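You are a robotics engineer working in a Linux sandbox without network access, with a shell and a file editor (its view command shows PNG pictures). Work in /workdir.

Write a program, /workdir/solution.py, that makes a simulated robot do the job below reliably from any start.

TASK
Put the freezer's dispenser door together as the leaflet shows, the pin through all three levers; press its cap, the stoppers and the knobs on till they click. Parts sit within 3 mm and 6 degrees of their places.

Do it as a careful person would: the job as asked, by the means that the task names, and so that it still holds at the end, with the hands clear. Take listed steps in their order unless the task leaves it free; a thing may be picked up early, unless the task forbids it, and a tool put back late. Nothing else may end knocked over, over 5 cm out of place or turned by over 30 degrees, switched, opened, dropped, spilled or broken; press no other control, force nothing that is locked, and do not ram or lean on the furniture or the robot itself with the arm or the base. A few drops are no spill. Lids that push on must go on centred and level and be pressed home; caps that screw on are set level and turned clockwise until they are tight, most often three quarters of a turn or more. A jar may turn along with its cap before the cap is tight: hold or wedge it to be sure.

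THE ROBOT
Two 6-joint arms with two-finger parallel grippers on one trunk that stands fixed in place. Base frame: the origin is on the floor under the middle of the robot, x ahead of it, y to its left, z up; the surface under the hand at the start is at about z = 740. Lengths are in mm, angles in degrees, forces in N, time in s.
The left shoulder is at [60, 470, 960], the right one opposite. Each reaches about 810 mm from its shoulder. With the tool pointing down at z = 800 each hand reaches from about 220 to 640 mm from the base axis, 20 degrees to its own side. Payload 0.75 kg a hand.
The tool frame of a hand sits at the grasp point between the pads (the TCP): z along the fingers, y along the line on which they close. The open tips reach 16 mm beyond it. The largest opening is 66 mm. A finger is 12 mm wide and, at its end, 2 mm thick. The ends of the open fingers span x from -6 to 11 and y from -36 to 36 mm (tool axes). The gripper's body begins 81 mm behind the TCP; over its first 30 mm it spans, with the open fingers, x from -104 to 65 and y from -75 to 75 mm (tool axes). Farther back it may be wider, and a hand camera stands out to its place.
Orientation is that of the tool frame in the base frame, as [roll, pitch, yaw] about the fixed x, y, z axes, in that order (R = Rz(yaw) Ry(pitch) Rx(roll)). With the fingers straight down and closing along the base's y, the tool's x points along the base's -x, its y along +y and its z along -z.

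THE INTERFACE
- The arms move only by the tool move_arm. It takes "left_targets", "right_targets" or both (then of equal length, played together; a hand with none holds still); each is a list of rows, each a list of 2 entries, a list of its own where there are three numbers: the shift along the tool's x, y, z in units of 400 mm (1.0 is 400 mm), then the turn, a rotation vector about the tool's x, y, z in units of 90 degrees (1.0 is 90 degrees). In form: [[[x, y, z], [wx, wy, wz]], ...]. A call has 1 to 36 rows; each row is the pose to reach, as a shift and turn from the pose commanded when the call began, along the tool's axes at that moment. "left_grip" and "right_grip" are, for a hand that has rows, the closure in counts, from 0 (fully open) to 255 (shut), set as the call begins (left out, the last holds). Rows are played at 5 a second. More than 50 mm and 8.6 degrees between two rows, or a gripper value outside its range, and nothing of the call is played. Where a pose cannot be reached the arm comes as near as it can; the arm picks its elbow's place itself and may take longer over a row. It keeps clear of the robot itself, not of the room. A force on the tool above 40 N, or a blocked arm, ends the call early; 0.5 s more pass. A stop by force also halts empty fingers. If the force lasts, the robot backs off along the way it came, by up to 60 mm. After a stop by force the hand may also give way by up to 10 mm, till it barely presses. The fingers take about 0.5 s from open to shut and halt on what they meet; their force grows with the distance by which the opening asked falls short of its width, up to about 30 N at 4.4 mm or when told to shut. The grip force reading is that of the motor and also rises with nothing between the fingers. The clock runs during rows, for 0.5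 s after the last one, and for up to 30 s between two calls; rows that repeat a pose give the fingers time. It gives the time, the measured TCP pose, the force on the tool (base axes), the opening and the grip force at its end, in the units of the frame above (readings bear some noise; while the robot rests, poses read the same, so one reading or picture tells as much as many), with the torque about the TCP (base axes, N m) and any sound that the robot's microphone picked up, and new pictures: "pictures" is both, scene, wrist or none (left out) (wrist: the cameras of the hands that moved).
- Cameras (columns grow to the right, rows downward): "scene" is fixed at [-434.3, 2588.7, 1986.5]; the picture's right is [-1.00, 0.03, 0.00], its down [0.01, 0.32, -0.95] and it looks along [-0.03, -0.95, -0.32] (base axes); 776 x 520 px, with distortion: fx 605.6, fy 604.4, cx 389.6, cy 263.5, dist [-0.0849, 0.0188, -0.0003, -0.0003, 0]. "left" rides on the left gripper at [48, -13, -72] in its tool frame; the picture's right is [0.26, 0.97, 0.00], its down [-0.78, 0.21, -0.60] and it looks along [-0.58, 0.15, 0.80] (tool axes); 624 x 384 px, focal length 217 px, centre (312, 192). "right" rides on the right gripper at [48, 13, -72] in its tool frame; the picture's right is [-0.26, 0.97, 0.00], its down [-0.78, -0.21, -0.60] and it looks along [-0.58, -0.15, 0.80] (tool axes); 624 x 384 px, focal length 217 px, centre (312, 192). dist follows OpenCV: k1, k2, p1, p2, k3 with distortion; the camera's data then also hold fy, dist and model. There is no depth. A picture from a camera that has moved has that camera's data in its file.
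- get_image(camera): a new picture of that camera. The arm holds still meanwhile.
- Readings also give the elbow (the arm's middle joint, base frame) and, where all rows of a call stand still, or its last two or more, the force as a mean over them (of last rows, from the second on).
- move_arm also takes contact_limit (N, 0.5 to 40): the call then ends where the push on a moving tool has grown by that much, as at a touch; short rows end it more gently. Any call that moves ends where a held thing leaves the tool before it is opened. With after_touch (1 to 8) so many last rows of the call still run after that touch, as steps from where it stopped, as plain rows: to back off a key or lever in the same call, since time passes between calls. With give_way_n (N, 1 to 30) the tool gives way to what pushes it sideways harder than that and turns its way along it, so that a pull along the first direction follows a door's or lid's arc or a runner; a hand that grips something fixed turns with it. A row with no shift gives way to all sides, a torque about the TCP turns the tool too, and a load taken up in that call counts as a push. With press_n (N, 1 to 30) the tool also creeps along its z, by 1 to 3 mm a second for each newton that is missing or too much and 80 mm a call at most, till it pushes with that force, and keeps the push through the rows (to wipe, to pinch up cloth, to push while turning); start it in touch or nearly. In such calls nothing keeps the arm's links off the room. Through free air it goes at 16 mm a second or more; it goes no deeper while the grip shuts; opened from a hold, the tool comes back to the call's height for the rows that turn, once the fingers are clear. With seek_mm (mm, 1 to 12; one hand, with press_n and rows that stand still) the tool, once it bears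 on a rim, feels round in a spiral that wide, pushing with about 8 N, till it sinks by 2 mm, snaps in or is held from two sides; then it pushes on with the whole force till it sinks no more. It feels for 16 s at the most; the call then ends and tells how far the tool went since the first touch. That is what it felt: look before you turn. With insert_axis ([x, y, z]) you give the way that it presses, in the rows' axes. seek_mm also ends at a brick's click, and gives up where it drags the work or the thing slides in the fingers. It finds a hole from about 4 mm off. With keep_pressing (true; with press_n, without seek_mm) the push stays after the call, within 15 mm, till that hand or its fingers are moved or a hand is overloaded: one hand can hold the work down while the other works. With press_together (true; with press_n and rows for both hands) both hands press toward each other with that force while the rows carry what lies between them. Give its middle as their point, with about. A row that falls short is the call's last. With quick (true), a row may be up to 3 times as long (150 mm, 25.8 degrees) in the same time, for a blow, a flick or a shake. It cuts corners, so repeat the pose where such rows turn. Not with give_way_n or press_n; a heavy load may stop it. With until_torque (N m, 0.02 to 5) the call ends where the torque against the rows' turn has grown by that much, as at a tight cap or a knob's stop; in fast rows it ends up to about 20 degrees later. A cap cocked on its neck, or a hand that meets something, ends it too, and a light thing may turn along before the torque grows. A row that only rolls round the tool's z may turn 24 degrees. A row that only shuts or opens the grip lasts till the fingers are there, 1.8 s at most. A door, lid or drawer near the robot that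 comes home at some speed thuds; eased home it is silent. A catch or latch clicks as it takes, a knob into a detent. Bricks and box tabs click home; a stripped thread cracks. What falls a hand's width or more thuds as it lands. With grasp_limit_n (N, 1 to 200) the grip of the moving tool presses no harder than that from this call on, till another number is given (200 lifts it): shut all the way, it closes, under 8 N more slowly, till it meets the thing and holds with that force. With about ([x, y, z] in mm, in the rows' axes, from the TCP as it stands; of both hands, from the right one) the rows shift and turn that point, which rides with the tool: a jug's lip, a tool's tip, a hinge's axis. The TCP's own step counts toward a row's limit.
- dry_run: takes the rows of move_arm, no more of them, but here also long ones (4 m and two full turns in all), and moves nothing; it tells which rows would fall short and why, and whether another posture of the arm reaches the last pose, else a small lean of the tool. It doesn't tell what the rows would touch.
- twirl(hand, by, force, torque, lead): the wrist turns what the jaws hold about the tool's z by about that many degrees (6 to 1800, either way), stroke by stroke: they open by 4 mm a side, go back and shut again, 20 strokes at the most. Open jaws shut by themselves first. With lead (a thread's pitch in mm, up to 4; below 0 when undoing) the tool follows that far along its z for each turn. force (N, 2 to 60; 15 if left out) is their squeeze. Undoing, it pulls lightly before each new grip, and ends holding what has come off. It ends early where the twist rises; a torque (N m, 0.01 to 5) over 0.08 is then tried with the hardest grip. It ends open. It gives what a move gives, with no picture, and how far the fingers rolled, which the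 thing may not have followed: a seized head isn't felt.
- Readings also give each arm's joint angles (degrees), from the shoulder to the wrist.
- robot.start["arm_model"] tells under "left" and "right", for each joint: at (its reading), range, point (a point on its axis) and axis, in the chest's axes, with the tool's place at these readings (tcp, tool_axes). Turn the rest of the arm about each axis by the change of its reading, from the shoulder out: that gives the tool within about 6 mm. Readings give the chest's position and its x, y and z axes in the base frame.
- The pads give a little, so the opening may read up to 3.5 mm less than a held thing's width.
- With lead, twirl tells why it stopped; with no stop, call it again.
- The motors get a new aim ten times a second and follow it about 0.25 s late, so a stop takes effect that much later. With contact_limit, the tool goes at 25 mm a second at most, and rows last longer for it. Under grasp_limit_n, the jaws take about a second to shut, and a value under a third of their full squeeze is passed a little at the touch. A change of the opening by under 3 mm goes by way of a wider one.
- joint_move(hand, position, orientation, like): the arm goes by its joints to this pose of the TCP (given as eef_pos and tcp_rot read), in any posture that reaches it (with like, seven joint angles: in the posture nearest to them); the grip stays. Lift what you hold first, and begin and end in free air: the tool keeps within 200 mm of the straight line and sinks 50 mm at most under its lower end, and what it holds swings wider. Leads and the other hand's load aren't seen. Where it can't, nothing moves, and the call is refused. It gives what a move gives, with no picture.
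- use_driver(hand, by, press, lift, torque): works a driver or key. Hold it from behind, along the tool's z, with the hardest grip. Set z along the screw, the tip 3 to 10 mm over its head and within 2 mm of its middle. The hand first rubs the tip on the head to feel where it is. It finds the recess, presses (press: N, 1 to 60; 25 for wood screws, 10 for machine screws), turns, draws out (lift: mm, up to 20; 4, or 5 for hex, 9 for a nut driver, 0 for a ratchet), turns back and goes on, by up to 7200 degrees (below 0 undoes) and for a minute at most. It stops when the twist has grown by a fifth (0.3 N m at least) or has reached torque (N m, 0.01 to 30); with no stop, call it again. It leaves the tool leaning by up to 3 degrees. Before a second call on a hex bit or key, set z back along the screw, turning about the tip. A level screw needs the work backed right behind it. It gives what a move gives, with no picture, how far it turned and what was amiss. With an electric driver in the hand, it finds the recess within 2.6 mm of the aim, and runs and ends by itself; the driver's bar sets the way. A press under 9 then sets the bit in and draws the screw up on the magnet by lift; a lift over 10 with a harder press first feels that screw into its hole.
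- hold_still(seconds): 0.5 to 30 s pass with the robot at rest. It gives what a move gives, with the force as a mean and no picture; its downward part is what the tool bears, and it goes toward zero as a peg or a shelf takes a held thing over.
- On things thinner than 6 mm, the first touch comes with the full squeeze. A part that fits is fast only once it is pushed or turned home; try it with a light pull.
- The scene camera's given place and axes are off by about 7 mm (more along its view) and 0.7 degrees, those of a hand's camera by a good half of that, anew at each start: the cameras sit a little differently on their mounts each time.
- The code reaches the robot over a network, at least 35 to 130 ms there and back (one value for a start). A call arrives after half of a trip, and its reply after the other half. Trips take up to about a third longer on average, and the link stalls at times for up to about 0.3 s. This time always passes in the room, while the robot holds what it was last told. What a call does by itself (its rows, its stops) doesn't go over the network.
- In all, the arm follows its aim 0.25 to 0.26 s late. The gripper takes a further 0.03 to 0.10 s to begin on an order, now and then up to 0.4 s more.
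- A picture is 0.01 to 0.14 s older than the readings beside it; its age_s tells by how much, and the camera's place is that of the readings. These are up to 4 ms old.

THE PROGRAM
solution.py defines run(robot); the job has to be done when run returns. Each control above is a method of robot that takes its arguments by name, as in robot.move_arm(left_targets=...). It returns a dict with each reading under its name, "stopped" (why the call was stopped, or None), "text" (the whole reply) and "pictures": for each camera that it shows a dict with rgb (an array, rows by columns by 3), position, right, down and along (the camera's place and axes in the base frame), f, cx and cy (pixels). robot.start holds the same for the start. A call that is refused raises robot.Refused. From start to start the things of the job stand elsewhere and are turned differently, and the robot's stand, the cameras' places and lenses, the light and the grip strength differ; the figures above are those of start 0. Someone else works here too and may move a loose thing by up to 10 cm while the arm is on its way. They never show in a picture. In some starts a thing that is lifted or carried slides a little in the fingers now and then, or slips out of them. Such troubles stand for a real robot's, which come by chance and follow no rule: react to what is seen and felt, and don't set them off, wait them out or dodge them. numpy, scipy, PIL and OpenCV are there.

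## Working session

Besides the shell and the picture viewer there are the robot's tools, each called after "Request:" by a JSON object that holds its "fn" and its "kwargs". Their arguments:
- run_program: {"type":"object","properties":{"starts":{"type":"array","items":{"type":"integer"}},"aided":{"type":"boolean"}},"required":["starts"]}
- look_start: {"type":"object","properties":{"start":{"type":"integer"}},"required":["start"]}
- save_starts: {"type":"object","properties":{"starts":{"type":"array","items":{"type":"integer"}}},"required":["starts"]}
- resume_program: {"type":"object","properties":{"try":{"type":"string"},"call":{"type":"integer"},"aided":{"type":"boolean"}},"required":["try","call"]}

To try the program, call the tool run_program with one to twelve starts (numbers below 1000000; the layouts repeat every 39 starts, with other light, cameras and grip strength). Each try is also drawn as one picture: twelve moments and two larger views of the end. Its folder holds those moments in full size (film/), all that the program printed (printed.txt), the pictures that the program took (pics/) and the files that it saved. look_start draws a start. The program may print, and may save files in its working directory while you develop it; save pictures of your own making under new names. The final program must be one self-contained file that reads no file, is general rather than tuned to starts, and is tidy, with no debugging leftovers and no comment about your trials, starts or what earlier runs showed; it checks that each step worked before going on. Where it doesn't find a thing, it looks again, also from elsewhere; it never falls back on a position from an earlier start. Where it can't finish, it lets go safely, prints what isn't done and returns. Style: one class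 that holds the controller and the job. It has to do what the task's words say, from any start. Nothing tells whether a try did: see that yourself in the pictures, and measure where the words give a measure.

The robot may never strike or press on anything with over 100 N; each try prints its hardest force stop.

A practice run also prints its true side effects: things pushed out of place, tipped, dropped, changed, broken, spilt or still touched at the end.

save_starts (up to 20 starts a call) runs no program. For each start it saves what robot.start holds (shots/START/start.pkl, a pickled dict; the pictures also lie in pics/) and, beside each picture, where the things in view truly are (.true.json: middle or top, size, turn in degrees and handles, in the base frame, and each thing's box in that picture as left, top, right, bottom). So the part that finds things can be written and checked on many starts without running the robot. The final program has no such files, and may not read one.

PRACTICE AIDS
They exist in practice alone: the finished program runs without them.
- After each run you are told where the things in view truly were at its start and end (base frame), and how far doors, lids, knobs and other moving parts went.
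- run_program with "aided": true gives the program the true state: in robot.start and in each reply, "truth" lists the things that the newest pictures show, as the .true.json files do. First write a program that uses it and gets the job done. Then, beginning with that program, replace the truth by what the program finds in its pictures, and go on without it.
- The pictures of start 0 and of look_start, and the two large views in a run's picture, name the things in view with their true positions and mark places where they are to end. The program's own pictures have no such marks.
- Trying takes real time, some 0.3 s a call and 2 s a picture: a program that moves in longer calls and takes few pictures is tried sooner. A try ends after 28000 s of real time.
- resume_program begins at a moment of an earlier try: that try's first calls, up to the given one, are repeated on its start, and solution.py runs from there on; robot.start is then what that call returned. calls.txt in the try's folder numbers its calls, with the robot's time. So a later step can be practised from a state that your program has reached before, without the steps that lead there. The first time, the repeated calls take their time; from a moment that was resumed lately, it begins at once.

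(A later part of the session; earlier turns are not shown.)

View /workdir/lay.png

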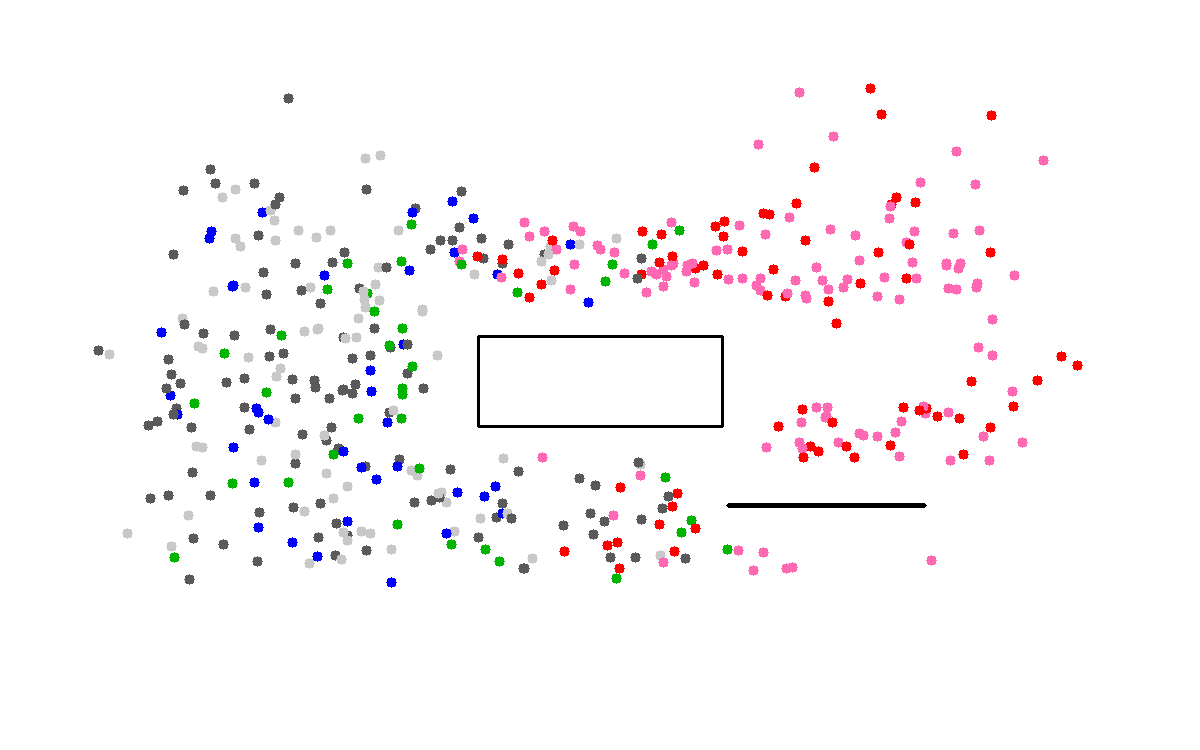

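Request:
{"fn": "run_program", "kwargs": {"starts": [0], "aided": true}}

```text
start 0: the program ran to its end; ended at 27 s after 14 calls; force stops 0; side effects: none; picture: runs/004_start0/film.png
truly, at the start (base frame, mm): draw valve middle [541.0, 178.0, 784.0], turned 156.0 degrees; draw lever middle [661.0, 234.0, 785.0], turned -46.0 degrees; twist valve middle [565.0, 367.0, 784.0], turned -74.0 degrees; draw lever middle [461.0, 257.0, 785.0], turned -121.0 degrees; draw valve middle [522.0, 282.0, 784.0], turned 99.0 degrees; draw lever middle [313.0, 282.0, 785.0], turned -40.0 degrees; pivot pin middle [345.0, -226.0, 762.0], turned 0.0 degrees; lever knob middle [621.0, -230.0, 761.0], turned 145.0 degrees; lever knob middle [428.0, -201.0, 761.0], turned 148.0 degrees; lever knob middle [587.0, -360.0, 761.0], turned -145.0 degrees; prime stopper middle [594.0, 123.0, 764.0], turned 110.0 degrees; prime stopper middle [606.0, -309.0, 764.0], turned 151.0 degrees; pin cap middle [447.0, 406.0, 752.0], turned -20.0 degrees; dispenser door middle [469.0, 0.0, 809.0], turned -90.0 degrees
truly, at the end (base frame, mm): draw valve middle [541.0, 178.0, 784.0], turned 156.0 degrees; draw lever middle [661.0, 234.0, 785.0], turned -46.0 degrees; twist valve middle [565.0, 367.0, 784.0], turned -74.0 degrees; draw lever middle [461.0, 257.0, 785.0], turned -121.0 degrees; draw valve middle [522.0, 282.0, 784.0], turned 99.0 degrees; draw lever middle [313.0, 282.0, 785.0], turned -40.0 degrees; pivot pin middle [345.0, -226.0, 762.0], turned 0.0 degrees; lever knob middle [621.0, -230.0, 761.0], turned 145.0 degrees; lever knob middle [428.0, -201.0, 761.0], turned 148.0 degrees; lever knob middle [587.0, -360.0, 761.0], turned -145.0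 degrees; prime stopper middle [594.0, 123.0, 764.0], turned 110.0 degrees; prime stopper middle [606.0, -309.0, 764.0], turned 151.0 degrees; pin cap middle [447.0, 406.0, 752.0], turned -20.0 degrees; dispenser door middle [469.0, 0.0, 809.0], turned -90.0 degrees
49.4, 52.4, 0.0, 15.0, -5.7, 105.1, 38.3]
time: 4.1
left_eef_pos: [329.4, 327.8, 1008.8]
left_tcp_rot: [-179.5, -0.1, 180.0]
left_ft_force: [2.1, -1.8, 0.1]
left_ft_torque: [-0.02, -0.03, 0.03]
left_grip_width: 66.1
left_finger_force: 0.0
left_joint angles: [27.5, -9.4, 0.0, 110.4, 0.6, 78.9, 27.4]
left_elbow: [70.0, 464.3, 1268.6]
right_eef_pos: [450.1, -44.6, 1013.5]
right_tcp_rot: [179.5, 9.2, -170.8]
right_ft_force: [-2.1, -2.4, 1.5]
right_ft_torque: [0.08, -0.05, 0.01]
right_grip_width: 66.2
right_finger_force: 0.0
right_joint angles: [49.4, 52.4, 0.0, 15.0, -5.7, 105.1, 38.3]
right_elbow: [238.8, -259.8, 1094.7]
right hand out of reach, approached as far as the arm can: row 5 (row 5: the arm is stretched; short by 18.0 mm and 2.0 degrees)
right joints allow a turn about the tool's z of: [130.0, -210.0]
chest position: [0.0, -0.1, 959.9]
chest axes: [[1.0, 0.0, 0.0], [0.0, 1.0, 0.0], [0.0, 0.0, 1.0]]
right [ 600. -120.  980.] err [-80.5 -32.5 -15. ] [-1.4  6.8 -5.7] None [8.5, 6.9, 1.1] [36.7, 34.2, 0.0, 58.6, -6.0, 75.5, 28.3]
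right [600.   0. 980.] err [-72.  -76.5  -4.3] [-0.6  5.6 -5.3] None [1.1, 0.4, 1.2] [42.4, 56.5, 0.0, 15.4, -7.3, 95.6, 31.3]
right [600. 100. 980.] err [ -72.6 -176.8   -8. ] [-1.   6.  -5.5] None [-4.0, -4.5, 0.5] [42.4, 56.7, 0.0, 15.6, -7.3, 95.7, 31.4]
right [570. 100. 920.] err [ -79.5 -173.6  -16.5] [-1.8  6.7 -5.4] None [9.1, 8.8, 0.3] [45.3, 43.9, 0.0, 53.2, -8.2, 72.6, 37.4]
right [570.   0. 920.] err [ -90.4 -170.1  -10.9] [-1.4  6.5 -5.5] None [5.9, 6.0, -0.2] [38.0, 27.3, 0.0, 81.3, -7.3, 59.8, 31.5]
right [ 570. -100.  920.] err [-100.4 -168.2   -6.3] [-0.9  6.5 -5.4] None [6.0, 3.4, -0.9] [27.9, 15.8, 0.0, 98.7, -4.7, 52.7, 20.7]
right [460.   0. 930.] err [ -88.7 -163.1    8.8] [-1.   5.9 -5.4] None [-5.2, -5.3, -1.2] [43.0, 21.4, 0.0, 84.1, 3.6, 79.4, 32.5]
right [400.   0. 900.] err [ -88.3 -154.9   10.5] [-1.4  6.  -5.4] None [4.0, 5.1, -0.2] [49.4, 17.1, 0.0, 96.5, 4.2, 71.3, 38.3]
right [370.   0. 860.] err [ -92.5 -152.6   15.2] [-1.1  5.7 -5.7] None [3.2, 4.9, -1.2] [59.1, 11.1, 0.0, 113.5, -9.0, 49.7, 55.3]
right [ 380. -120.  900.] err [-101.  -150.7   18.2] [-0.5  5.8 -5.2] None [3.9, 3.0, -1.0] [40.0, -1.9, 0.0, 120.8, 3.8, 65.8, -1.5]
right [ 400. -200.  860.] err [-113.3 -152.5   18.4] [-0.4  5.9 -5.3] None [0.1, 1.2, -1.4] [25.5, -3.9, 0.0, 132.3, 2.9, 57.1, -60.9]
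right [ 330. -226.  860.] err [-112.4 -146.6   25.8] [-0.1  5.4 -5.6] None [2.8, 0.6, 0.3] [28.8, -18.7, 0.0, 145.2, 3.2, 58.3, 17.6]
```

```bash
cd /workdir && ls runs/004_start0 runs/004_start0/pics runs/004_start0/film; cat runs/004_start0/calls.txt | cut -c1-200; head -c 1500 runs/004_start0/printed.txt
```

```text
runs/004_start0:
calls.txt
film
film.png
log.pkl
pics
printed.txt
solution.py

runs/004_start0/film:
00_0s.png
01_0s.png
02_6s.png
03_6s.png
04_12s.png
05_12s.png
06_18s.png
07_18s.png
08_24s.png
09_24s.png
10_27s.png
11_27s.png

runs/004_start0/pics:
000_left.json
000_left.png
000_right.json
000_right.png
000_scene.json
000_scene.png
002_right.json
002_right.png
003_right.json
003_right.png
005_right.json
005_right.png
006_right.json
006_right.png
007_right.json
007_right.png
008_right.json
008_right.png
010_right.json
010_right.png
011_right.json
011_right.png
012_right.json
012_right.png
014_right.json
014_right.png
015_right.json
015_right.png
016_right.json
016_right.png
018_right.json
018_right.png
1 2.2 s move_arm
2 4.1 s move_arm
3 6.2 s move_arm
4 7.9 s move_arm
5 8.7 s move_arm
6 10.4 s move_arm
7 12.2 s move_arm
8 14.1 s move_arm
9 16.2 s move_arm
10 17.8 s move_arm
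11 19.4 s move_arm
12 21.5 s move_arm
13 23.9 s move_arm
14 27.2 s move_arm
[{'name': 'draw valve', 'centre': [541.0, 178.0, 784.0], 'size': [26.0, 26.0, 88.0], 'yaw': 156.0, 'tilt': 0, 'foot_top_z': [740.0, 828.0]}, {'name': 'draw lever', 'centre': [661.0, 234.0, 785.0], 'size': [22.0, 56.0, 90.0], 'yaw': -46.0, 'tilt': 0, 'foot_top_z': [740.0, 830.0]}, {'name': 'twist valve', 'centre': [565.0, 367.0, 784.0], 'size': [26.0, 26.0, 88.0], 'yaw': -74.0, 'tilt': 0, 'foot_top_z': [740.0, 828.0]}, {'name': 'draw lever', 'centre': [461.0, 257.0, 785.0], 'size': [22.0, 56.0, 90.0], 'yaw': -121.0, 'tilt': 0, 'foot_top_z': [740.0, 830.0]}, {'name': 'draw valve', 'centre': [522.0, 282.0, 784.0], 'size': [26.0, 26.0, 88.0], 'yaw': 99.0, 'tilt': 0, 'foot_top_z': [740.0, 828.0]}, {'name': 'draw lever', 'centre': [313.0, 282.0, 785.0], 'size': [22.0, 56.0, 90.0], 'yaw': -40.0, 'tilt': 0, 'foot_top_z': [740.0, 830.0]}, {'name': 'pivot pin', 'centre': [345.0, -226.0, 762.0], 'size': [20.0, 20.0, 196.0], 'yaw': 0.0, 'tilt': 90, 'foot_top_z': [751.0, 773.0]}, {'name': 'lever knob', 'centre': [621.0, -230.0, 761.0], 'size': [25.0, 25.0, 42.0], 'yaw': 145.0, 'tilt': 0, 'foot_top_z': [740.0, 782.0]}, {'name': 'lever knob', 'centre': [428.0, -201.0, 761.0], 'size': [25.0, 25.0, 42.0], 'yaw': 148.0, 'tilt': 0, 'foot_top_z': [740.0, 782.0]}, {'name': 'lever knob', 'centre': [587.0, -360.0, 761.0], 'size': [25.0, 25.0, 42.0], 'yaw': -145.0, 'tilt': 0, 'foot_top_z': [740.0, 782.0]}, {'name': 'prime stopper', 'centre': [594.0, 123.0, 764.0], 'size': [18.0, 18.0, 48.0], 'yaw': 
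```

View /workdir/runs/004_start0/film.png

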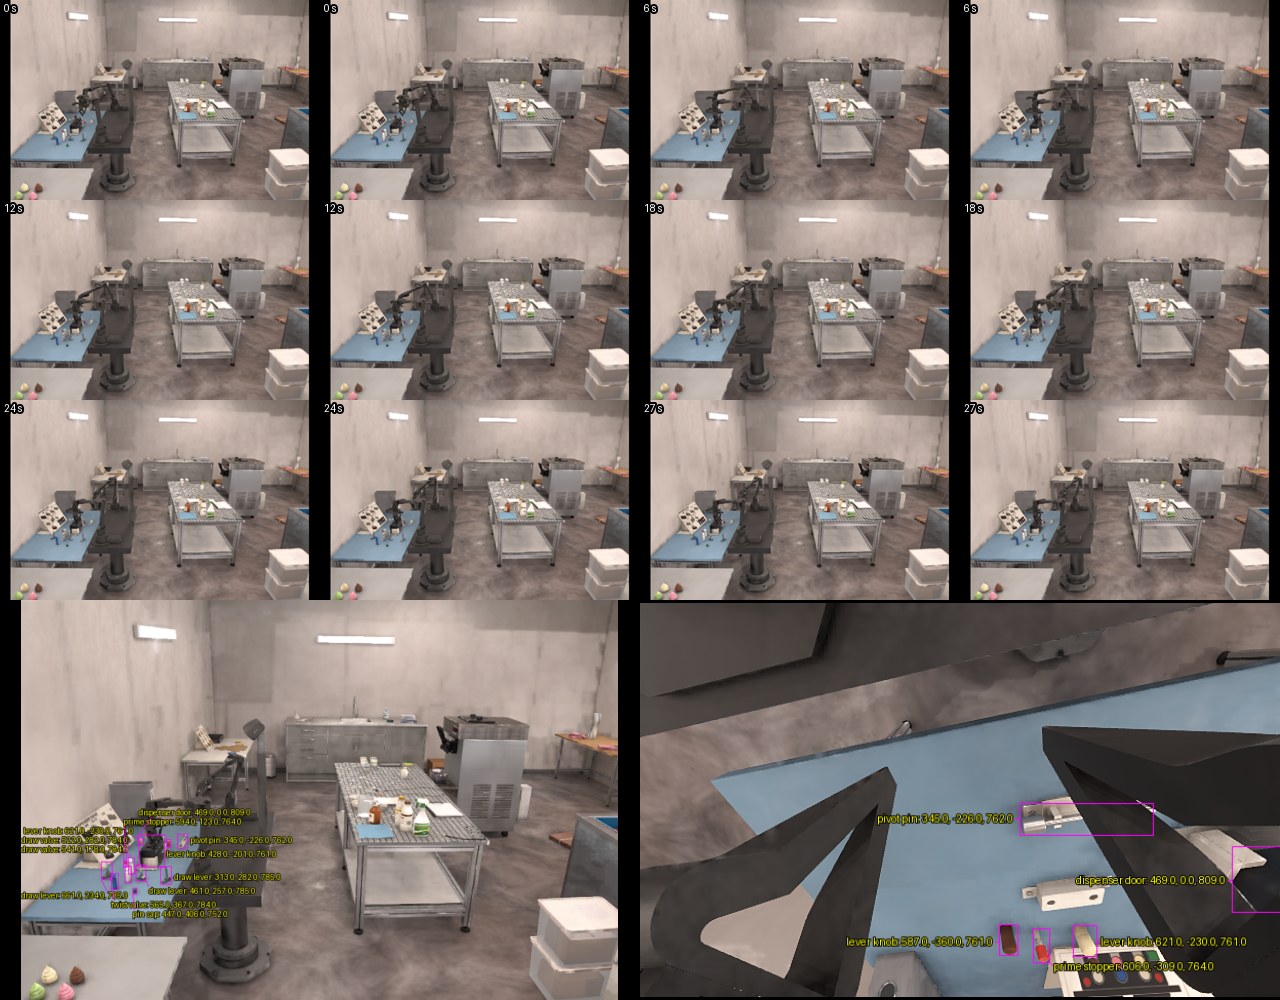

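```bash
cd /workdir && cat > mont.py <<'E'
import sys,cv2,numpy as np
# usage: mont.py out cols scale files...
out,cols,sc=sys.argv[1],int(sys.argv[2]),float(sys.argv[3])
ims=[]
for f in sys.argv[4:]:
    im=cv2.imread(f); im=cv2.rotate(im,cv2.ROTATE_180)
    im=cv2.resize(im,None,fx=sc,fy=sc,interpolation=cv2.INTER_CUBIC if sc>1 else cv2.INTER_AREA)
    cv2.putText(im,f.split('/')[-1][:-4],(4,14),0,0.5,(0,255,255),1); ims.append(im)
while len(ims)%cols: ims.append(ims[0]*0)
cv2.imwrite(out,np.vstack([np.hstack(ims[i:i+cols]) for i in range(0,len(ims),cols)]))
E
P=runs/004_start0/pics; python3 mont.py m.png 2 1 $P/002_right.png $P/003_right.png $P/005_right.png $P/007_right.png $P/011_right.png $P/012_right.png
```

```text
(no output)
```

View /workdir/m.png

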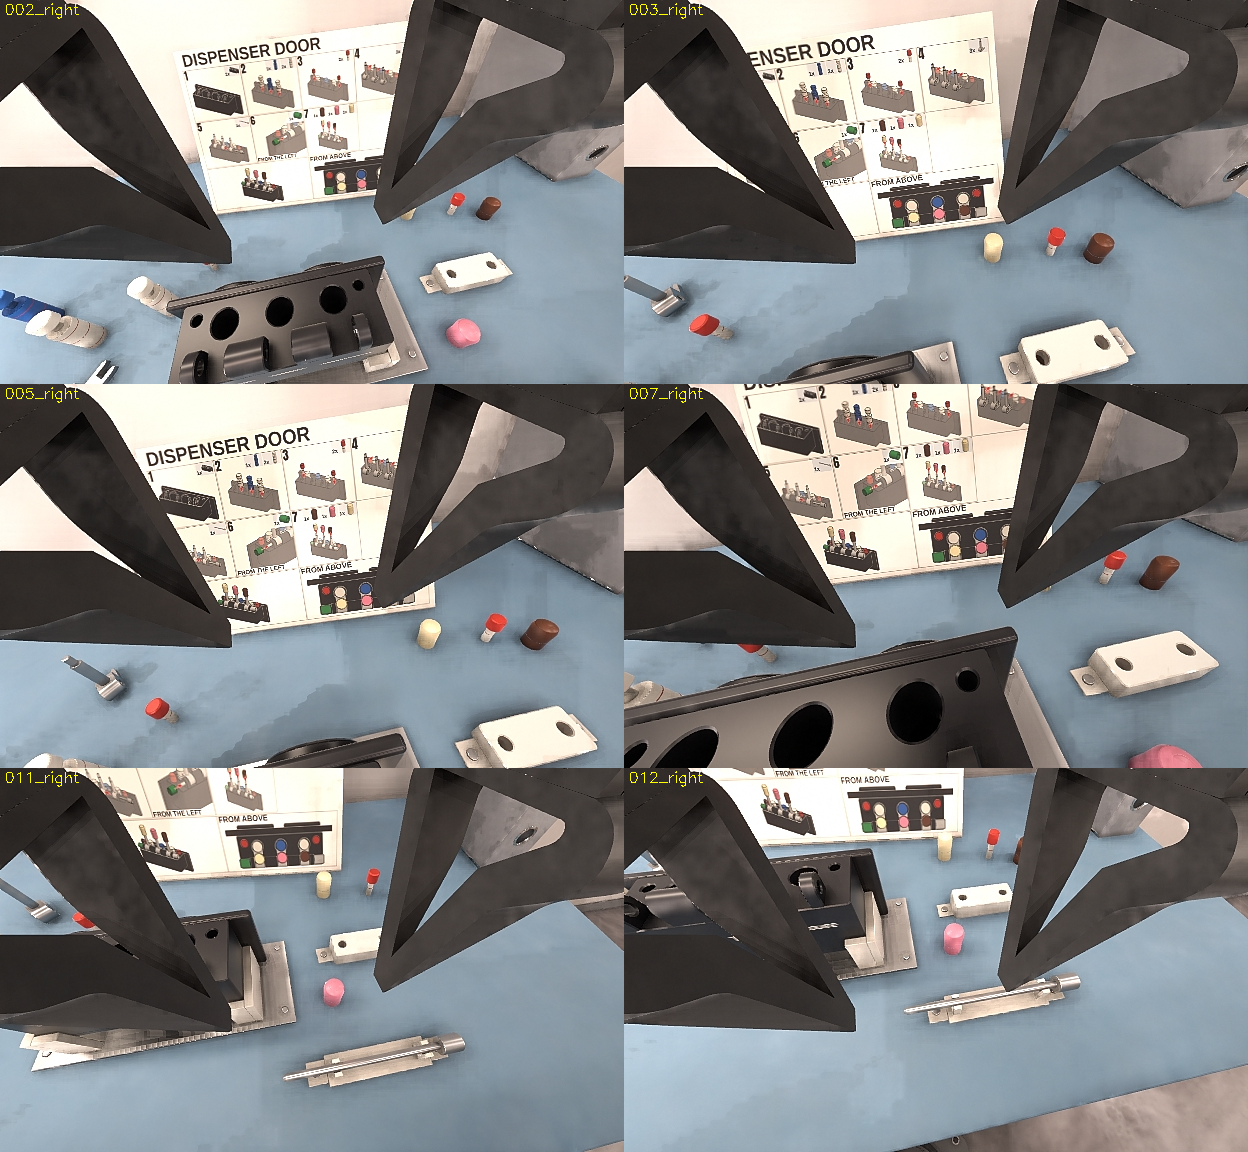

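```bash
cd /workdir
cat > lib.py <<'E'
import numpy as np, cv2, pickle, json
from scipy.spatial.transform import Rotation as Rot
np.set_printoptions(suppress=True,linewidth=200,precision=2)
def rpy(a): return Rot.from_euler('xyz',a,degrees=True).as_matrix()
DOWN=np.diag([-1.,1,-1])
def Rz(a):
    c,s=np.cos(np.radians(a)),np.sin(np.radians(a)); return np.array([[c,-s,0],[s,c,0],[0,0,1.]])
def Ry(a):
    c,s=np.cos(np.radians(a)),np.sin(np.radians(a)); return np.array([[c,0,s],[0,1.,0],[-s,0,c]])
def Rx(a):
    c,s=np.cos(np.radians(a)),np.sin(np.radians(a)); return np.array([[1.,0,0],[0,c,-s],[0,s,c]])
SH={'left':np.array([60.,470,960]),'right':np.array([60.,-470,960])}
SG={'left':-1,'right':1}
CAMP={'left':np.array([48.,-13,-72]),'right':np.array([48.,13,-72])}
def camR(h):
    s=SG[h]; r=np.array([-0.2588*s,0.9659,0]); a=np.array([-0.58,-0.155*s,0.80]); a-=r*(a@r); a/=np.linalg.norm(a)
    return np.array([r,np.cross(a,r),a]).T
def fk(h,q):
    R=Rz(SG[h]*q[0])@Ry(q[1]); e=SH[h]+R@np.array([59.55,0,300.]); R=R@Ry(q[3]); w=e+R@np.array([0,0,300.])
    R=R@Rz(SG[h]*q[4])@Ry(q[5])@Rz(SG[h]*q[6])
    return w+R[:,2]*199.7,R
def ik(h,p,R):
    w=np.asarray(p)-R[:,2]*199.7-SH[h]; az=np.degrees(np.arctan2(w[1],w[0])); r=np.hypot(w[0],w[1]); d=np.hypot(r,w[2])
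    a,b=305.85,300.
    if d>603: return None
    e=np.degrees(np.arccos((d*d-a*a-b*b)/(2*a*b)))
    u=np.degrees(np.arctan2(r,w[2])-np.arccos((a*a+d*d-b*b)/(2*a*d)))
    q2=u-11.23; q4=e+11.23
    M=(Rz(az)@Ry(q2+q4)).T@R
    q6=np.degrees(np.arccos(M[2,2])); q5=np.degrees(np.arctan2(M[1,2],M[0,2])); q7=np.degrees(np.arctan2(M[2,1],-M[2,0]))
    return np.array([SG[h]*az,q2,0,q4,SG[h]*q5,q6,SG[h]*q7])
def ori(az,tilt,roll=0): return Rz(az)@Ry(-tilt)@DOWN@Rz(roll)
def azim(h,p): return np.degrees(np.arctan2(p[1]-SH[h][1],p[0]-SH[h][0]))
def campose(h,target,dist,R,uv=(312,192)):
    d=np.array([(uv[0]-312)/217.2,(uv[1]-192)/217.2,1]); d/=np.linalg.norm(d)
    return np.array(target,float)-R@camR(h)@d*dist-R@CAMP[h]
class C:
    def __init__(s,robot):
        s.r=robot; s.last=robot.start
        s.cmd={h:(np.array(s.last[h+'_eef_pos']),rpy(s.last[h+'_tcp_rot'])) for h in ('left','right')}
        s.log=[]
    def go(s,h,p,R,pic='wrist',step=30,hold=2,grip=None,**k):
        p0,R0=s.cmd[h]; p=np.array(p,float)
        q=ik(h,p,R)
        if q is None: print('UNREACHABLE',h,p); return
        d=R0.T@(p-p0); w=Rot.from_matrix(R0.T@R).as_rotvec(degrees=True)
        n=int(min(34,max(1,np.ceil(np.linalg.norm(d)/step),np.ceil(np.linalg.norm(w)/7))))
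        rows=[[list(d*(i/n)/400),list(w*(i/n)/90)] for i in range(1,n+1)]
        rows+=[rows[-1]]*hold
        if pic: k['pictures']=pic
        if grip is not None: k[h+'_grip']=grip
        r=s.r.move_arm(**{h+'_targets':rows},**k)
        s.cmd[h]=(p,R); s.last=r
        pm=np.array(r[h+'_eef_pos']); Rm=rpy(r[h+'_tcp_rot'])
        print(len(s.log),h,p.round(1),'err',(pm-p).round(1),Rot.from_matrix(Rm@R.T).as_rotvec(degrees=True).round(1),r['stopped'],r[h+'_ft_force'],'dq',(np.array(r[h+'_joint angles'])-q).round(1),r[h+'_grip_width'],'OUT' if 'out of reach' in r['text'] else '')
        r['hand']=h; r['cmd']=(p,R)
        s.log.append(r)
        return r
    def save(s): pickle.dump(s.log,open('log.pkl','wb'))
E
python3 - <<'E'
from lib import *
L=pickle.load(open('runs/004_start0/log.pkl','rb'))
for r in L[:14:2]:
  for h in ('left','right'):
    p,R=fk(h,r[h+'_joint angles']); Rm=rpy(r[h+'_tcp_rot'])
    q=ik(h,r[h+'_eef_pos'],Rm)
    print(h,p-r[h+'_eef_pos'],Rot.from_matrix(R.T@Rm).as_rotvec(degrees=True),None if q is None else q-r[h+'_joint angles'])
for s in range(6):
  st=pickle.load(open(f'shots/{s}/start.pkl','rb'))
  for h in ('left','right'):
    c=st['pictures'][h]; R=rpy(st[h+'_tcp_rot']); Rc=np.array([c['right'],c['down'],c['along']]).T
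    print(h,R.T@(c['position']-st[h+'_eef_pos']),Rot.from_matrix(camR(h).T@R.T@Rc).as_rotvec(degrees=True))
E
```

```text
left [-0.17 -0.16 -0.13] [-0.07 -0.08  0.01] [ 0.02 -0.02  0.   -0.01 -0.1  -0.02  0.03]
right [ 0.16 -0.26 -0.28] [-0.04 -0.08 -0.01] [ 0.05 -0.04  0.    0.01 -0.04 -0.05  0.04]
left [-0.07 -0.36 -0.03] [-0.07 -0.08 -0.09] [-0.   -0.05  0.    0.04 -0.1  -0.04  0.1 ]
right [ 0.02 -0.19  0.5 ] [ 0.11  0.01 -0.02] [ 0.05  0.08  0.   -0.05 -0.1   0.03  0.06]
left [ 0.03 -0.56 -0.03] [-0.07  0.02 -0.09] [-0.06 -0.03  0.    0.02 -0.05  0.05  0.04]
right [ 0.28 -0.34  0.34] [0.04 0.06 0.07] None
left [-0.1   0.05 -0.02] [-0.07  0.02  0.01] [ 0.03  0.05  0.   -0.05 -0.05  0.05  0.03]
right [0.08 0.16 0.19] [0.03 0.06 0.03] [-0.01  0.02  0.   -0.01  0.01  0.05  0.02]
left [-0.1  -0.05  0.08] [-0.07  0.02  0.01] [ 0.02  0.04  0.   -0.03 -0.05  0.03  0.01]
right [-0.07  0.18  0.02] [-0.03 -0.02  0.1 ] [-0.03 -0.03  0.    0.05  0.01 -0.05  0.07]
left [ 0.   -0.25  0.08] [-0.07  0.02 -0.09] [-0.01  0.01  0.    0.01 -0.05  0.03  0.09]
right [ 0.16 -0.11  0.2 ] [ 0.07 -0.07 -0.03] [ 0.08  0.03  0.    0.01 -0.14 -0.01  0.15]
left [ 0.16 -0.05 -0.02] [ 0.02  0.06 -0.11] [-0.02 -0.    0.   -0.    0.05  0.05  0.07]
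right [-0.09 -0.02 -0.  ] [ 0.04 -0.01  0.04] [ 0.01 -0.01  0.    0.01 -0.02 -0.04  0.06]
left [ 49.07 -12.41 -73.33] [ 0.36 -0.16  0.25]
right [ 48.04  12.66 -72.49] [0.35 0.02 0.01]
left [ 49.27 -12.6  -73.2 ] [ 0.24 -0.11  0.08]
right [ 47.71  12.54 -72.29] [ 0.24  0.09 -0.2 ]
left [ 47.68 -13.48 -73.49] [ 0.3  -0.02  0.07]
right [ 48.35  13.42 -72.51] [ 0.29  0.14 -0.23]
left [ 47.42 -13.3  -73.62] [ 0.12 -0.17  0.16]
right [ 48.92  13.52 -72.69] [ 0.2   0.04 -0.12]
left [ 47.55 -14.09 -73.77] [ 0.27 -0.03  0.1 ]
right [ 48.67  13.43 -72.65] [ 0.27  0.11 -0.2 ]
left [ 47.54 -13.79 -73.43] [ 0.18 -0.04  0.13]
right [ 48.64  13.35 -72.9 ] [ 0.24  0.09 -0.1 ]
```

```bash
cd /workdir && python3 - <<'E'
from lib import *
c=json.load(open('runs/004_start0/pics/002_right.json'))
def back(c,u,v,z):
    u=623-u;v=383-v
    d=np.array(c['along'])+np.array(c['right'])*(u-312)/217.2+np.array(c['down'])*(v-192)/217.2
    return np.array(c['position'])+d*(z-c['position'][2])/d[2]
print(back(c,218,215,742),back(c,175,50,1005))
c=json.load(open('runs/004_start0/pics/003_right.json'))
print(back(c,1008-624,220,742),back(c,993-624,12,1005))
E
cat > solution.py <<'E'
import sys; sys.path.insert(0,'/workdir')
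from lib import *
def run(robot):
    c=C(robot)
    c.go('left',[330,330,1010],DOWN,pic=None)
    def look(h,t,d,az,tilt,uv=(312,192),roll=0):
        R=ori(az,tilt,roll); p=campose(h,t,d,R,uv); return c.go(h,p,R)
    # leaflet
    look('right',[770,-40,890],260,25,25,(312,230))
    for t in ([785,80,915],[780,-20,915],[775,-120,915],[770,-200,915],[730,-120,850],[735,-20,850],[740,80,850],[700,40,790],[695,-130,790]):
        look('right',t,150,25,28,(312,240))
    c.go('right',[400,-150,1000],ori(30,20),pic=None)
    c.save()
E
python3 - <<'E'
from lib import *
for t in ([785,80,915],[780,-20,915],[775,-120,915],[770,-200,915],[730,-120,850],[735,-20,850],[740,80,850],[700,40,790],[695,-130,790]):
    R=ori(25,28); p=campose('right',t,150,R,(312,240)); print(p,ik('right',p,R))
E
```

```text
[688.08 135.71 742.  ] [ 811.87  137.76 1005.  ]
[ 688.24 -278.85  742.  ] [ 988.65 -312.49 1005.  ]
[717.55  66.7  908.64] None
[712.55 -33.3  908.64] None
[ 707.55 -133.3   908.64] None
[ 702.55 -213.3   908.64] None
[ 662.55 -133.3   843.64] [29.85 65.    0.   27.46 -2.64 59.66  5.62]
[667.55 -33.3  843.64] None
[672.55  66.7  843.64] None
[632.55  26.7  783.64] None
[ 627.55 -143.3   783.64] [30.75 56.94  0.   55.34 -4.2  39.91  8.3 ]
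```

```bash
cd /workdir && cat > solution.py <<'E'
import sys; sys.path.insert(0,'/workdir')
from lib import *
def run(robot):
    c=C(robot)
    c.go('left',[330,330,1010],DOWN,pic=None)
    c.go('right',[520,-100,1010],ori(30,40),pic=None)
    for p in ([620,-60,985],[660,-10,985],[690,-70,985],[700,-140,985],[700,-200,985],[690,-170,920],[680,-90,920],[650,-10,925],[620,30,925]):
        c.go('right',p,ori(25,58))
    c.go('right',[560,-170,925],ori(20,30),pic=None)
    c.go('right',[640,-170,840],ori(15,25))
    c.go('right',[500,-200,1000],ori(30,20),pic=None)
    # door
    for p,az,t in (([470,0,930],45,15),([450,-60,900],40,10),([420,-60,900],20,0),([400,-30,890],15,15),([380,-30,850],15,25),([350,0,820],15,30),([350,-60,820],15,30),([330,-60,900],15,30),([440,-130,900],75,15),([440,-140,870],100,25),([440,-150,920],100,0),([350,-230,830],15,0),([360,-280,810],15,0),([360,-190,810],15,0),([540,-250,830],15,0)):
        c.go('right',p,ori(az,t))
    c.go('right',[400,-300,1000],ori(30,0),pic=None)
    for p,az,t in (([470,50,930],-45,15),([440,130,900],-75,15),([440,140,880],-100,25),([440,150,930],-100,0)):
        c.go('left',p,ori(az,t))
    c.save()
E
python3 - <<'E'
from lib import *
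for p in ([620,-60,985],[660,-10,985],[690,-70,985],[700,-140,985],[700,-200,985],[690,-170,920],[680,-90,920],[650,-10,925],[620,30,925]): print(p,ik('right',p,ori(25,58)))
for p,az,t in (([470,0,930],45,15),([450,-60,900],40,10),([420,-60,900],20,0),([400,-30,890],15,15),([380,-30,850],15,25),([350,0,820],15,30),([350,-60,820],15,30),([330,-60,900],15,30),([440,-130,900],75,15),([440,-140,870],100,25),([440,-150,920],100,0),([350,-230,830],15,0),([360,-280,810],15,0),([360,-190,810],15,0),([540,-250,830],15,0)):print(p,ik('right',p,ori(az,t)))
for p,az,t in (([470,50,930],-45,15),([440,130,900],-75,15),([440,140,880],-100,25),([440,150,930],-100,0)):print(p,ik('left',p,ori(az,t)))
E
```

```text
[620, -60, 985] [ 39.78  39.22   0.    63.08 -32.23  23.93  37.92]
[660, -10, 985] None
[690, -70, 985] [ 34.58  54.48   0.    34.57 -14.54  34.18  17.22]
[700, -140, 985] [27.98 44.78  0.   52.91 -6.1  24.46  7.14]
[700, -200, 985] [22.19 38.41  0.   64.54  7.26 19.22 -8.35]
[690, -170, 920] [25.61 43.49  0.   68.2  -2.89 10.33  3.17]
[680, -90, 920] [ 33.47  50.63   0.    54.53 -23.15  18.53  26.58]
[650, -10, 925] [ 41.66  58.28   0.    38.65 -29.61  29.49  35.33]
[620, 30, 925] [ 46.5   61.09   0.    33.12 -33.45  34.33  40.41]
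[470, 0, 930] [49.25 52.06  0.   33.07 -1.12 79.91  4.3 ]
[450, -60, 900] [46.85 39.52  0.   61.4  -1.27 69.15  7.2 ]
[420, -60, 900] [48.72 43.    0.   54.48  0.   82.52 28.72]
[400, -30, 890] [ 55.79  36.76   0.    69.06 -10.93  63.14  44.79]
[380, -30, 850] [ 60.3   34.22   0.    84.37 -24.69  45.99  60.2 ]
[350, 0, 820] [ 66.45  38.57   0.    84.68 -35.24  42.66  74.84]
[350, -60, 820] [ 63.26  30.34   0.   100.42 -40.39  35.16  78.96]
[330, -60, 900] [ 65.69  20.38   0.    99.07 -32.89  45.44  71.01]
[440, -130, 900] [ 38.35  26.65   0.    84.55  10.6   57.12 -41.5 ]
[440, -140, 870] [ 32.03  29.68   0.    88.18  28.31  55.69 -82.83]
[440, -150, 920] [ 40.1   30.74   0.    72.3    0.    76.96 -59.9 ]
[350, -230, 830] [ 39.61  18.14   0.   112.86   0.    49.    24.61]
[360, -280, 810] [ 32.35  17.84   0.   118.66   0.    43.5   17.35]
[360, -190, 810] [ 43.03  25.48   0.   105.19   0.    49.33  28.03]
[540, -250, 830] [24.62 43.08  0.   68.17  0.   68.75  9.62]
[470, 50, 930] [45.76 39.51  0.   56.35 -0.21 69.14  0.81]
[440, 130, 900] [ 38.35  26.65   0.    84.55  10.6   57.12 -41.5 ]
[440, 140, 880] [ 32.03  28.8    0.    87.56  27.84  57.01 -81.99]
[440, 150, 930] [ 40.1   30.28   0.    71.12  -0.    78.6  -59.9 ]
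```

Request:
{"fn": "run_program", "kwargs": {"starts": [0], "aided": true}}

```text
start 0: the program ran to its end; ended at 67 s after 33 calls; force stops 0; side effects: none; picture: runs/005_start0/film.png
truly, at the start (base frame, mm): draw valve middle [541.0, 178.0, 784.0], turned 156.0 degrees; draw lever middle [661.0, 234.0, 785.0], turned -46.0 degrees; twist valve middle [565.0, 367.0, 784.0], turned -74.0 degrees; draw lever middle [461.0, 257.0, 785.0], turned -121.0 degrees; draw valve middle [522.0, 282.0, 784.0], turned 99.0 degrees; draw lever middle [313.0, 282.0, 785.0], turned -40.0 degrees; pivot pin middle [345.0, -226.0, 762.0], turned 0.0 degrees; lever knob middle [621.0, -230.0, 761.0], turned 145.0 degrees; lever knob middle [428.0, -201.0, 761.0], turned 148.0 degrees; lever knob middle [587.0, -360.0, 761.0], turned -145.0 degrees; prime stopper middle [594.0, 123.0, 764.0], turned 110.0 degrees; prime stopper middle [606.0, -309.0, 764.0], turned 151.0 degrees; pin cap middle [447.0, 406.0, 752.0], turned -20.0 degrees; dispenser door middle [469.0, 0.0, 809.0], turned -90.0 degrees
truly, at the end (base frame, mm): draw valve middle [541.0, 178.0, 784.0], turned 156.0 degrees; draw lever middle [661.0, 234.0, 785.0], turned -46.0 degrees; twist valve middle [565.0, 367.0, 784.0], turned -74.0 degrees; draw lever middle [461.0, 257.0, 785.0], turned -121.0 degrees; draw valve middle [522.0, 282.0, 784.0], turned 99.0 degrees; draw lever middle [313.0, 282.0, 785.0], turned -40.0 degrees; pivot pin middle [345.0, -226.0, 762.0], turned 0.0 degrees; lever knob middle [621.0, -230.0, 761.0], turned 145.0 degrees; lever knob middle [428.0, -201.0, 761.0], turned 148.0 degrees; lever knob middle [587.0, -360.0, 761.0], turned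 -145.0 degrees; prime stopper middle [594.0, 123.0, 764.0], turned 110.0 degrees; prime stopper middle [606.0, -309.0, 764.0], turned 151.0 degrees; pin cap middle [447.0, 406.0, 752.0], turned -20.0 degrees; dispenser door middle [469.0, 0.0, 809.0], turned -90.0 degrees; leaflet middle [790.0, -77.0, 873.0], turned -96.0 degrees
] err [-1.5  2.3 -9.4] [-0.8  0.9  0.5] None [7.5, 7.8, -0.2] dq [ 0.1  1.6  0.  -1.1  0.3  0.7 -0.4] 66.2 
15 right [420. -60. 900.] err [ 1.3 -2.7  1.4] [-0.4  0.1  0.1] None [-5.4, -6.7, -0.8] dq [-0.2 -0.   0.  -0.2 -0.1  0.6 -0.3] 66.2 
16 right [400. -30. 890.] err [ 1.   0.2 -8.6] [-0.7  0.7  0.1] None [4.7, 9.0, -0.2] dq [-0.2  1.3  0.  -0.9  0.4  0.5 -0.5] 66.2 
17 right [380. -30. 850.] err [ 1.2 -0.4 -7.4] [-0.9  0.3 -0.2] None [5.6, 7.3, -2.5] dq [-0.   1.2  0.  -0.8 -0.1  0.6  0. ] 66.2 
18 right [350.   0. 820.] err [1.7 2.3 6.2] [ 0.4 -0.2  0.2] None [0.3, 0.5, 2.6] dq [-0.1 -0.4  0.  -0.5  0.3  0.2 -0.7] 66.2 
19 right [350. -60. 820.] err [-0.9  1.1 -5.5] [-0.8  0.1  0.1] None [2.2, 6.0, -2.7] dq [ 0.2  1.   0.  -0.6  0.1  0.5 -0.3] 66.2 
20 right [330. -60. 900.] err [  0.8  -4.9 -10. ] [-1.3  0.4 -0.5] None [-0.9, -1.0, -3.8] dq [-0.2  0.9  0.   0.4 -0.2  0.2  0.4] 66.2 
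21 right [ 440. -130.  900.] err [-3.7  0.2  0.9] [-0.   0.2  0.1] None [-6.4, -3.3, -0.5] dq [ 0.2 -0.5  0.   0.6 -0.   0.1  0.1] 66.2 
22 right [ 440. -140.  870.] err [1.5 3.8 7. ] [ 0.8 -0.5  0. ] None [0.0, 1.2, 1.8] dq [ 0.2 -0.4  0.  -0.6  0.3  0.1  0. ] 66.2 
23 right [ 440. -150.  920.] err [-0.8 -1.8  1.4] [0.2 0.4 0.1] None [-5.3, -5.6, -0.3] dq [-0.3 -0.2  0.   0.2  0.4  0.3 -0.5] 66.2 
24 right [ 350. -230.  830.] err [ 0.2  2.6 -1.7] [0.1 0.2 0.2] None [4.1, 4.1, -1.5] dq [ 0.1  0.6  0.  -0.5  0.3  0.1 -0.3] 66.2 
25 right [ 360. -280.  810.] err [ 0.3  3.5 -1.6] [ 0.1  0.2 -0.2] None [4.9, 3.8, -2.3] dq [ 0.3  0.6  0.  -0.6  0.4  0.1  0.1] 66.2 
26 right [ 360. -190.  810.] err [-1.8 -1.2  3.6] [ 0.3 -0.1 -0.1] None [-5.1, -3.4, 0.5] dq [-0.  -0.9  0.   0.7  0.2 -0.  -0.1] 66.2 
27 right [ 540. -250.  830.] err [-3.   2.2 -0.6] [ 0.3  0.3 -0.3] None [-7.2, -2.7, 0.0] dq [ 0.2 -0.2  0.   0.4  0.5 -0.1  0.3] 66.2 
28 right [ 400. -300. 1000.] err [ 3.1 -0.8 -3.3] [ 0.3  0.2 -0.5] None [5.2, 1.6, 1.0] dq [-0.5  0.6  0.  -0.2  0.4 -0.4 -0.2] 66.2 
29 left [470.  50. 930.] err [-0.7  2.6  0.4] [0.1 0.2 0.4] None [-6.3, 7.0, -0.8] dq [-0.2 -0.4  0.   0.7  0.1  0.1  0.2] 66.1 
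30 left [440. 130. 900.] err [-0.9 -2.  -7.3] [0.6 1.  0.2] None [4.9, -5.3, -1.2] dq [ 0.2  1.2  0.  -0.7 -0.   0.5  0.5] 66.1 
31 left [440. 140. 880.] err [ 0.3 -4.6  4.3] [-0.4 -0.2 -0.3] None [-0.8, -0.1, 1.7] dq [ 0.4  0.   0.  -0.8  0.2  0.4  0.1] 66.1 
32 left [440. 150. 930.] err [-0.2  1.7  1.7] [-0.3  0.4 -0. ] None [-5.5, 5.1, -1.6] dq [-0.3 -0.4  0.   0.3  0.5  0.1 -0.5] 66.1
```

```bash
cd /workdir && python3 - <<'E'
from lib import *
L=pickle.load(open('runs/005_start0/log.pkl','rb'))
import os
os.makedirs('v',exist_ok=True)
for i,r in enumerate(L):
    for h,c in r.get('pictures',{}).items():
        cv2.imwrite(f'v/a{i}.png',c['rgb'][:,:,::-1])
print(sorted(os.listdir('v')))
print(L[3]['truth'])
E
python3 mont.py m.png 3 0.7 v/a{2,3,4,5,6,7,8,9,11}.png
```

```text
['a11.png', 'a13.png', 'a14.png', 'a15.png', 'a16.png', 'a17.png', 'a18.png', 'a19.png', 'a2.png', 'a20.png', 'a21.png', 'a22.png', 'a23.png', 'a24.png', 'a25.png', 'a26.png', 'a27.png', 'a29.png', 'a3.png', 'a30.png', 'a31.png', 'a32.png', 'a4.png', 'a5.png', 'a6.png', 'a7.png', 'a8.png', 'a9.png']
[{'name': 'draw valve', 'centre': [541.0, 178.0, 784.0], 'size': [26.0, 26.0, 88.0], 'yaw': 156.0, 'tilt': 0, 'foot_top_z': [740.0, 828.0]}, {'name': 'draw lever', 'centre': [661.0, 234.0, 785.0], 'size': [22.0, 56.0, 90.0], 'yaw': -46.0, 'tilt': 0, 'foot_top_z': [740.0, 830.0]}, {'name': 'twist valve', 'centre': [565.0, 367.0, 784.0], 'size': [26.0, 26.0, 88.0], 'yaw': -74.0, 'tilt': 0, 'foot_top_z': [740.0, 828.0]}, {'name': 'draw lever', 'centre': [461.0, 257.0, 785.0], 'size': [22.0, 56.0, 90.0], 'yaw': -121.0, 'tilt': 0, 'foot_top_z': [740.0, 830.0]}, {'name': 'draw valve', 'centre': [522.0, 282.0, 784.0], 'size': [26.0, 26.0, 88.0], 'yaw': 99.0, 'tilt': 0, 'foot_top_z': [740.0, 828.0]}, {'name':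 'draw lever', 'centre': [313.0, 282.0, 785.0], 'size': [22.0, 56.0, 90.0], 'yaw': -40.0, 'tilt': 0, 'foot_top_z': [740.0, 830.0]}, {'name': 'pivot pin', 'centre': [345.0, -226.0, 762.0], 'size': [20.0, 20.0, 196.0], 'yaw': 0.0, 'tilt': 90, 'foot_top_z': [751.0, 773.0]}, {'name': 'lever knob', 'centre': [621.0, -230.0, 761.0], 'size': [25.0, 25.0, 42.0], 'yaw': 145.0, 'tilt': 0, 'foot_top_z': [740.0, 782.0]}, {'name': 'lever knob', 'centre': [428.0, -201.0, 761.0], 'size': [25.0, 25.0, 42.0], 'yaw': 148.0, 'tilt': 0, 'foot_top_z': [740.0, 782.0]}, {'name': 'lever knob', 'centre': [587.0, -360.0, 761.0], 'size': [25.0, 25.0, 42.0], 'yaw': -145.0, 'tilt': 0, 'foot_top_z': [740.0, 782.0]}, {'name': 'prime stopper', 'centre': [594.0, 123.0, 764.0], 'size': [18.0, 18.0, 48.0], 'yaw': 110.0, 'tilt': 0, 'foot_top_z': [740.0, 788.0]}, {'name': 'prime stopper', 'centre': [606.0, -309.0, 764.0], 'size': [18.0, 18.0, 48.0], 'yaw': 151.0, 'tilt': 0, 'foot_top_z': [740.0, 788.0]}, {'name': 'pin cap', 'centre': [447.0, 406.0, 752.0], 'size': [20.0, 20.0, 24.0], 'yaw': -20.0, 'tilt': 0, 'foot_top_z': [740.0, 764.0]}, {'name': 'leaflet', 'centre': [790.0, -77.0, 873.0], 'size': [420.0, 193.0, 265.0], 'yaw': -96.0, 'tilt': 0, 'foot_top_z': [740.0, 1005.0]}, {'name': 'dispenser door', 'centre': [469.0, 0.0, 809.0], 'size': [244.0, 90.0, 122.0], 'yaw': -90.0, 'tilt': 0, 'foot_top_z': [748.0, 870.0]}]
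```

View /workdir/m.png

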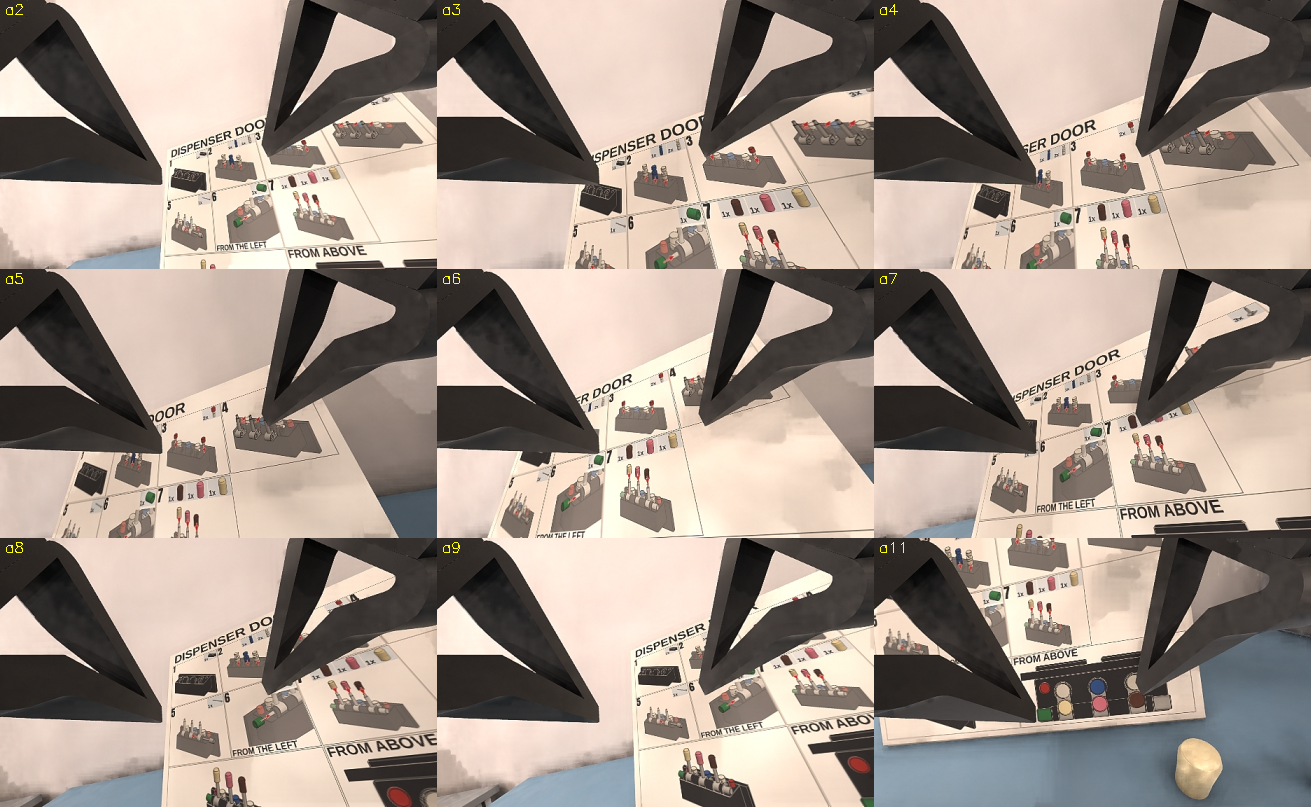

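```bash
cd /workdir && cat > crop.py <<'E'
import sys,cv2,numpy as np
# crop.py out cols size file:x0,y0,x1,y1 ...  (upright coordinates)
out,cols,S=sys.argv[1],int(sys.argv[2]),int(sys.argv[3])
ims=[]
for a in sys.argv[4:]:
    f,b=a.split(':'); x0,y0,x1,y1=map(int,b.split(','))
    im=cv2.rotate(cv2.imread(f),cv2.ROTATE_180)[y0:y1,x0:x1]
    s=S/im.shape[1]; im=cv2.resize(im,(S,int(im.shape[0]*s)),interpolation=cv2.INTER_CUBIC); ims.append(im)
H=max(i.shape[0] for i in ims)
ims=[np.pad(i,((0,H-i.shape[0]),(0,0),(0,0))) for i in ims]
while len(ims)%cols: ims.append(ims[0]*0)
cv2.imwrite(out,np.vstack([np.hstack(ims[i:i+cols]) for i in range(0,len(ims),cols)]))
E
python3 crop.py m.png 2 640 v/a3.png:470,130,624,240 v/a5.png:320,180,480,290 v/a8.png:230,150,400,260 v/a8.png:235,230,435,340 v/a6.png:230,250,390,370 v/a11.png:210,170,450,290
```

```text
(no output)
```

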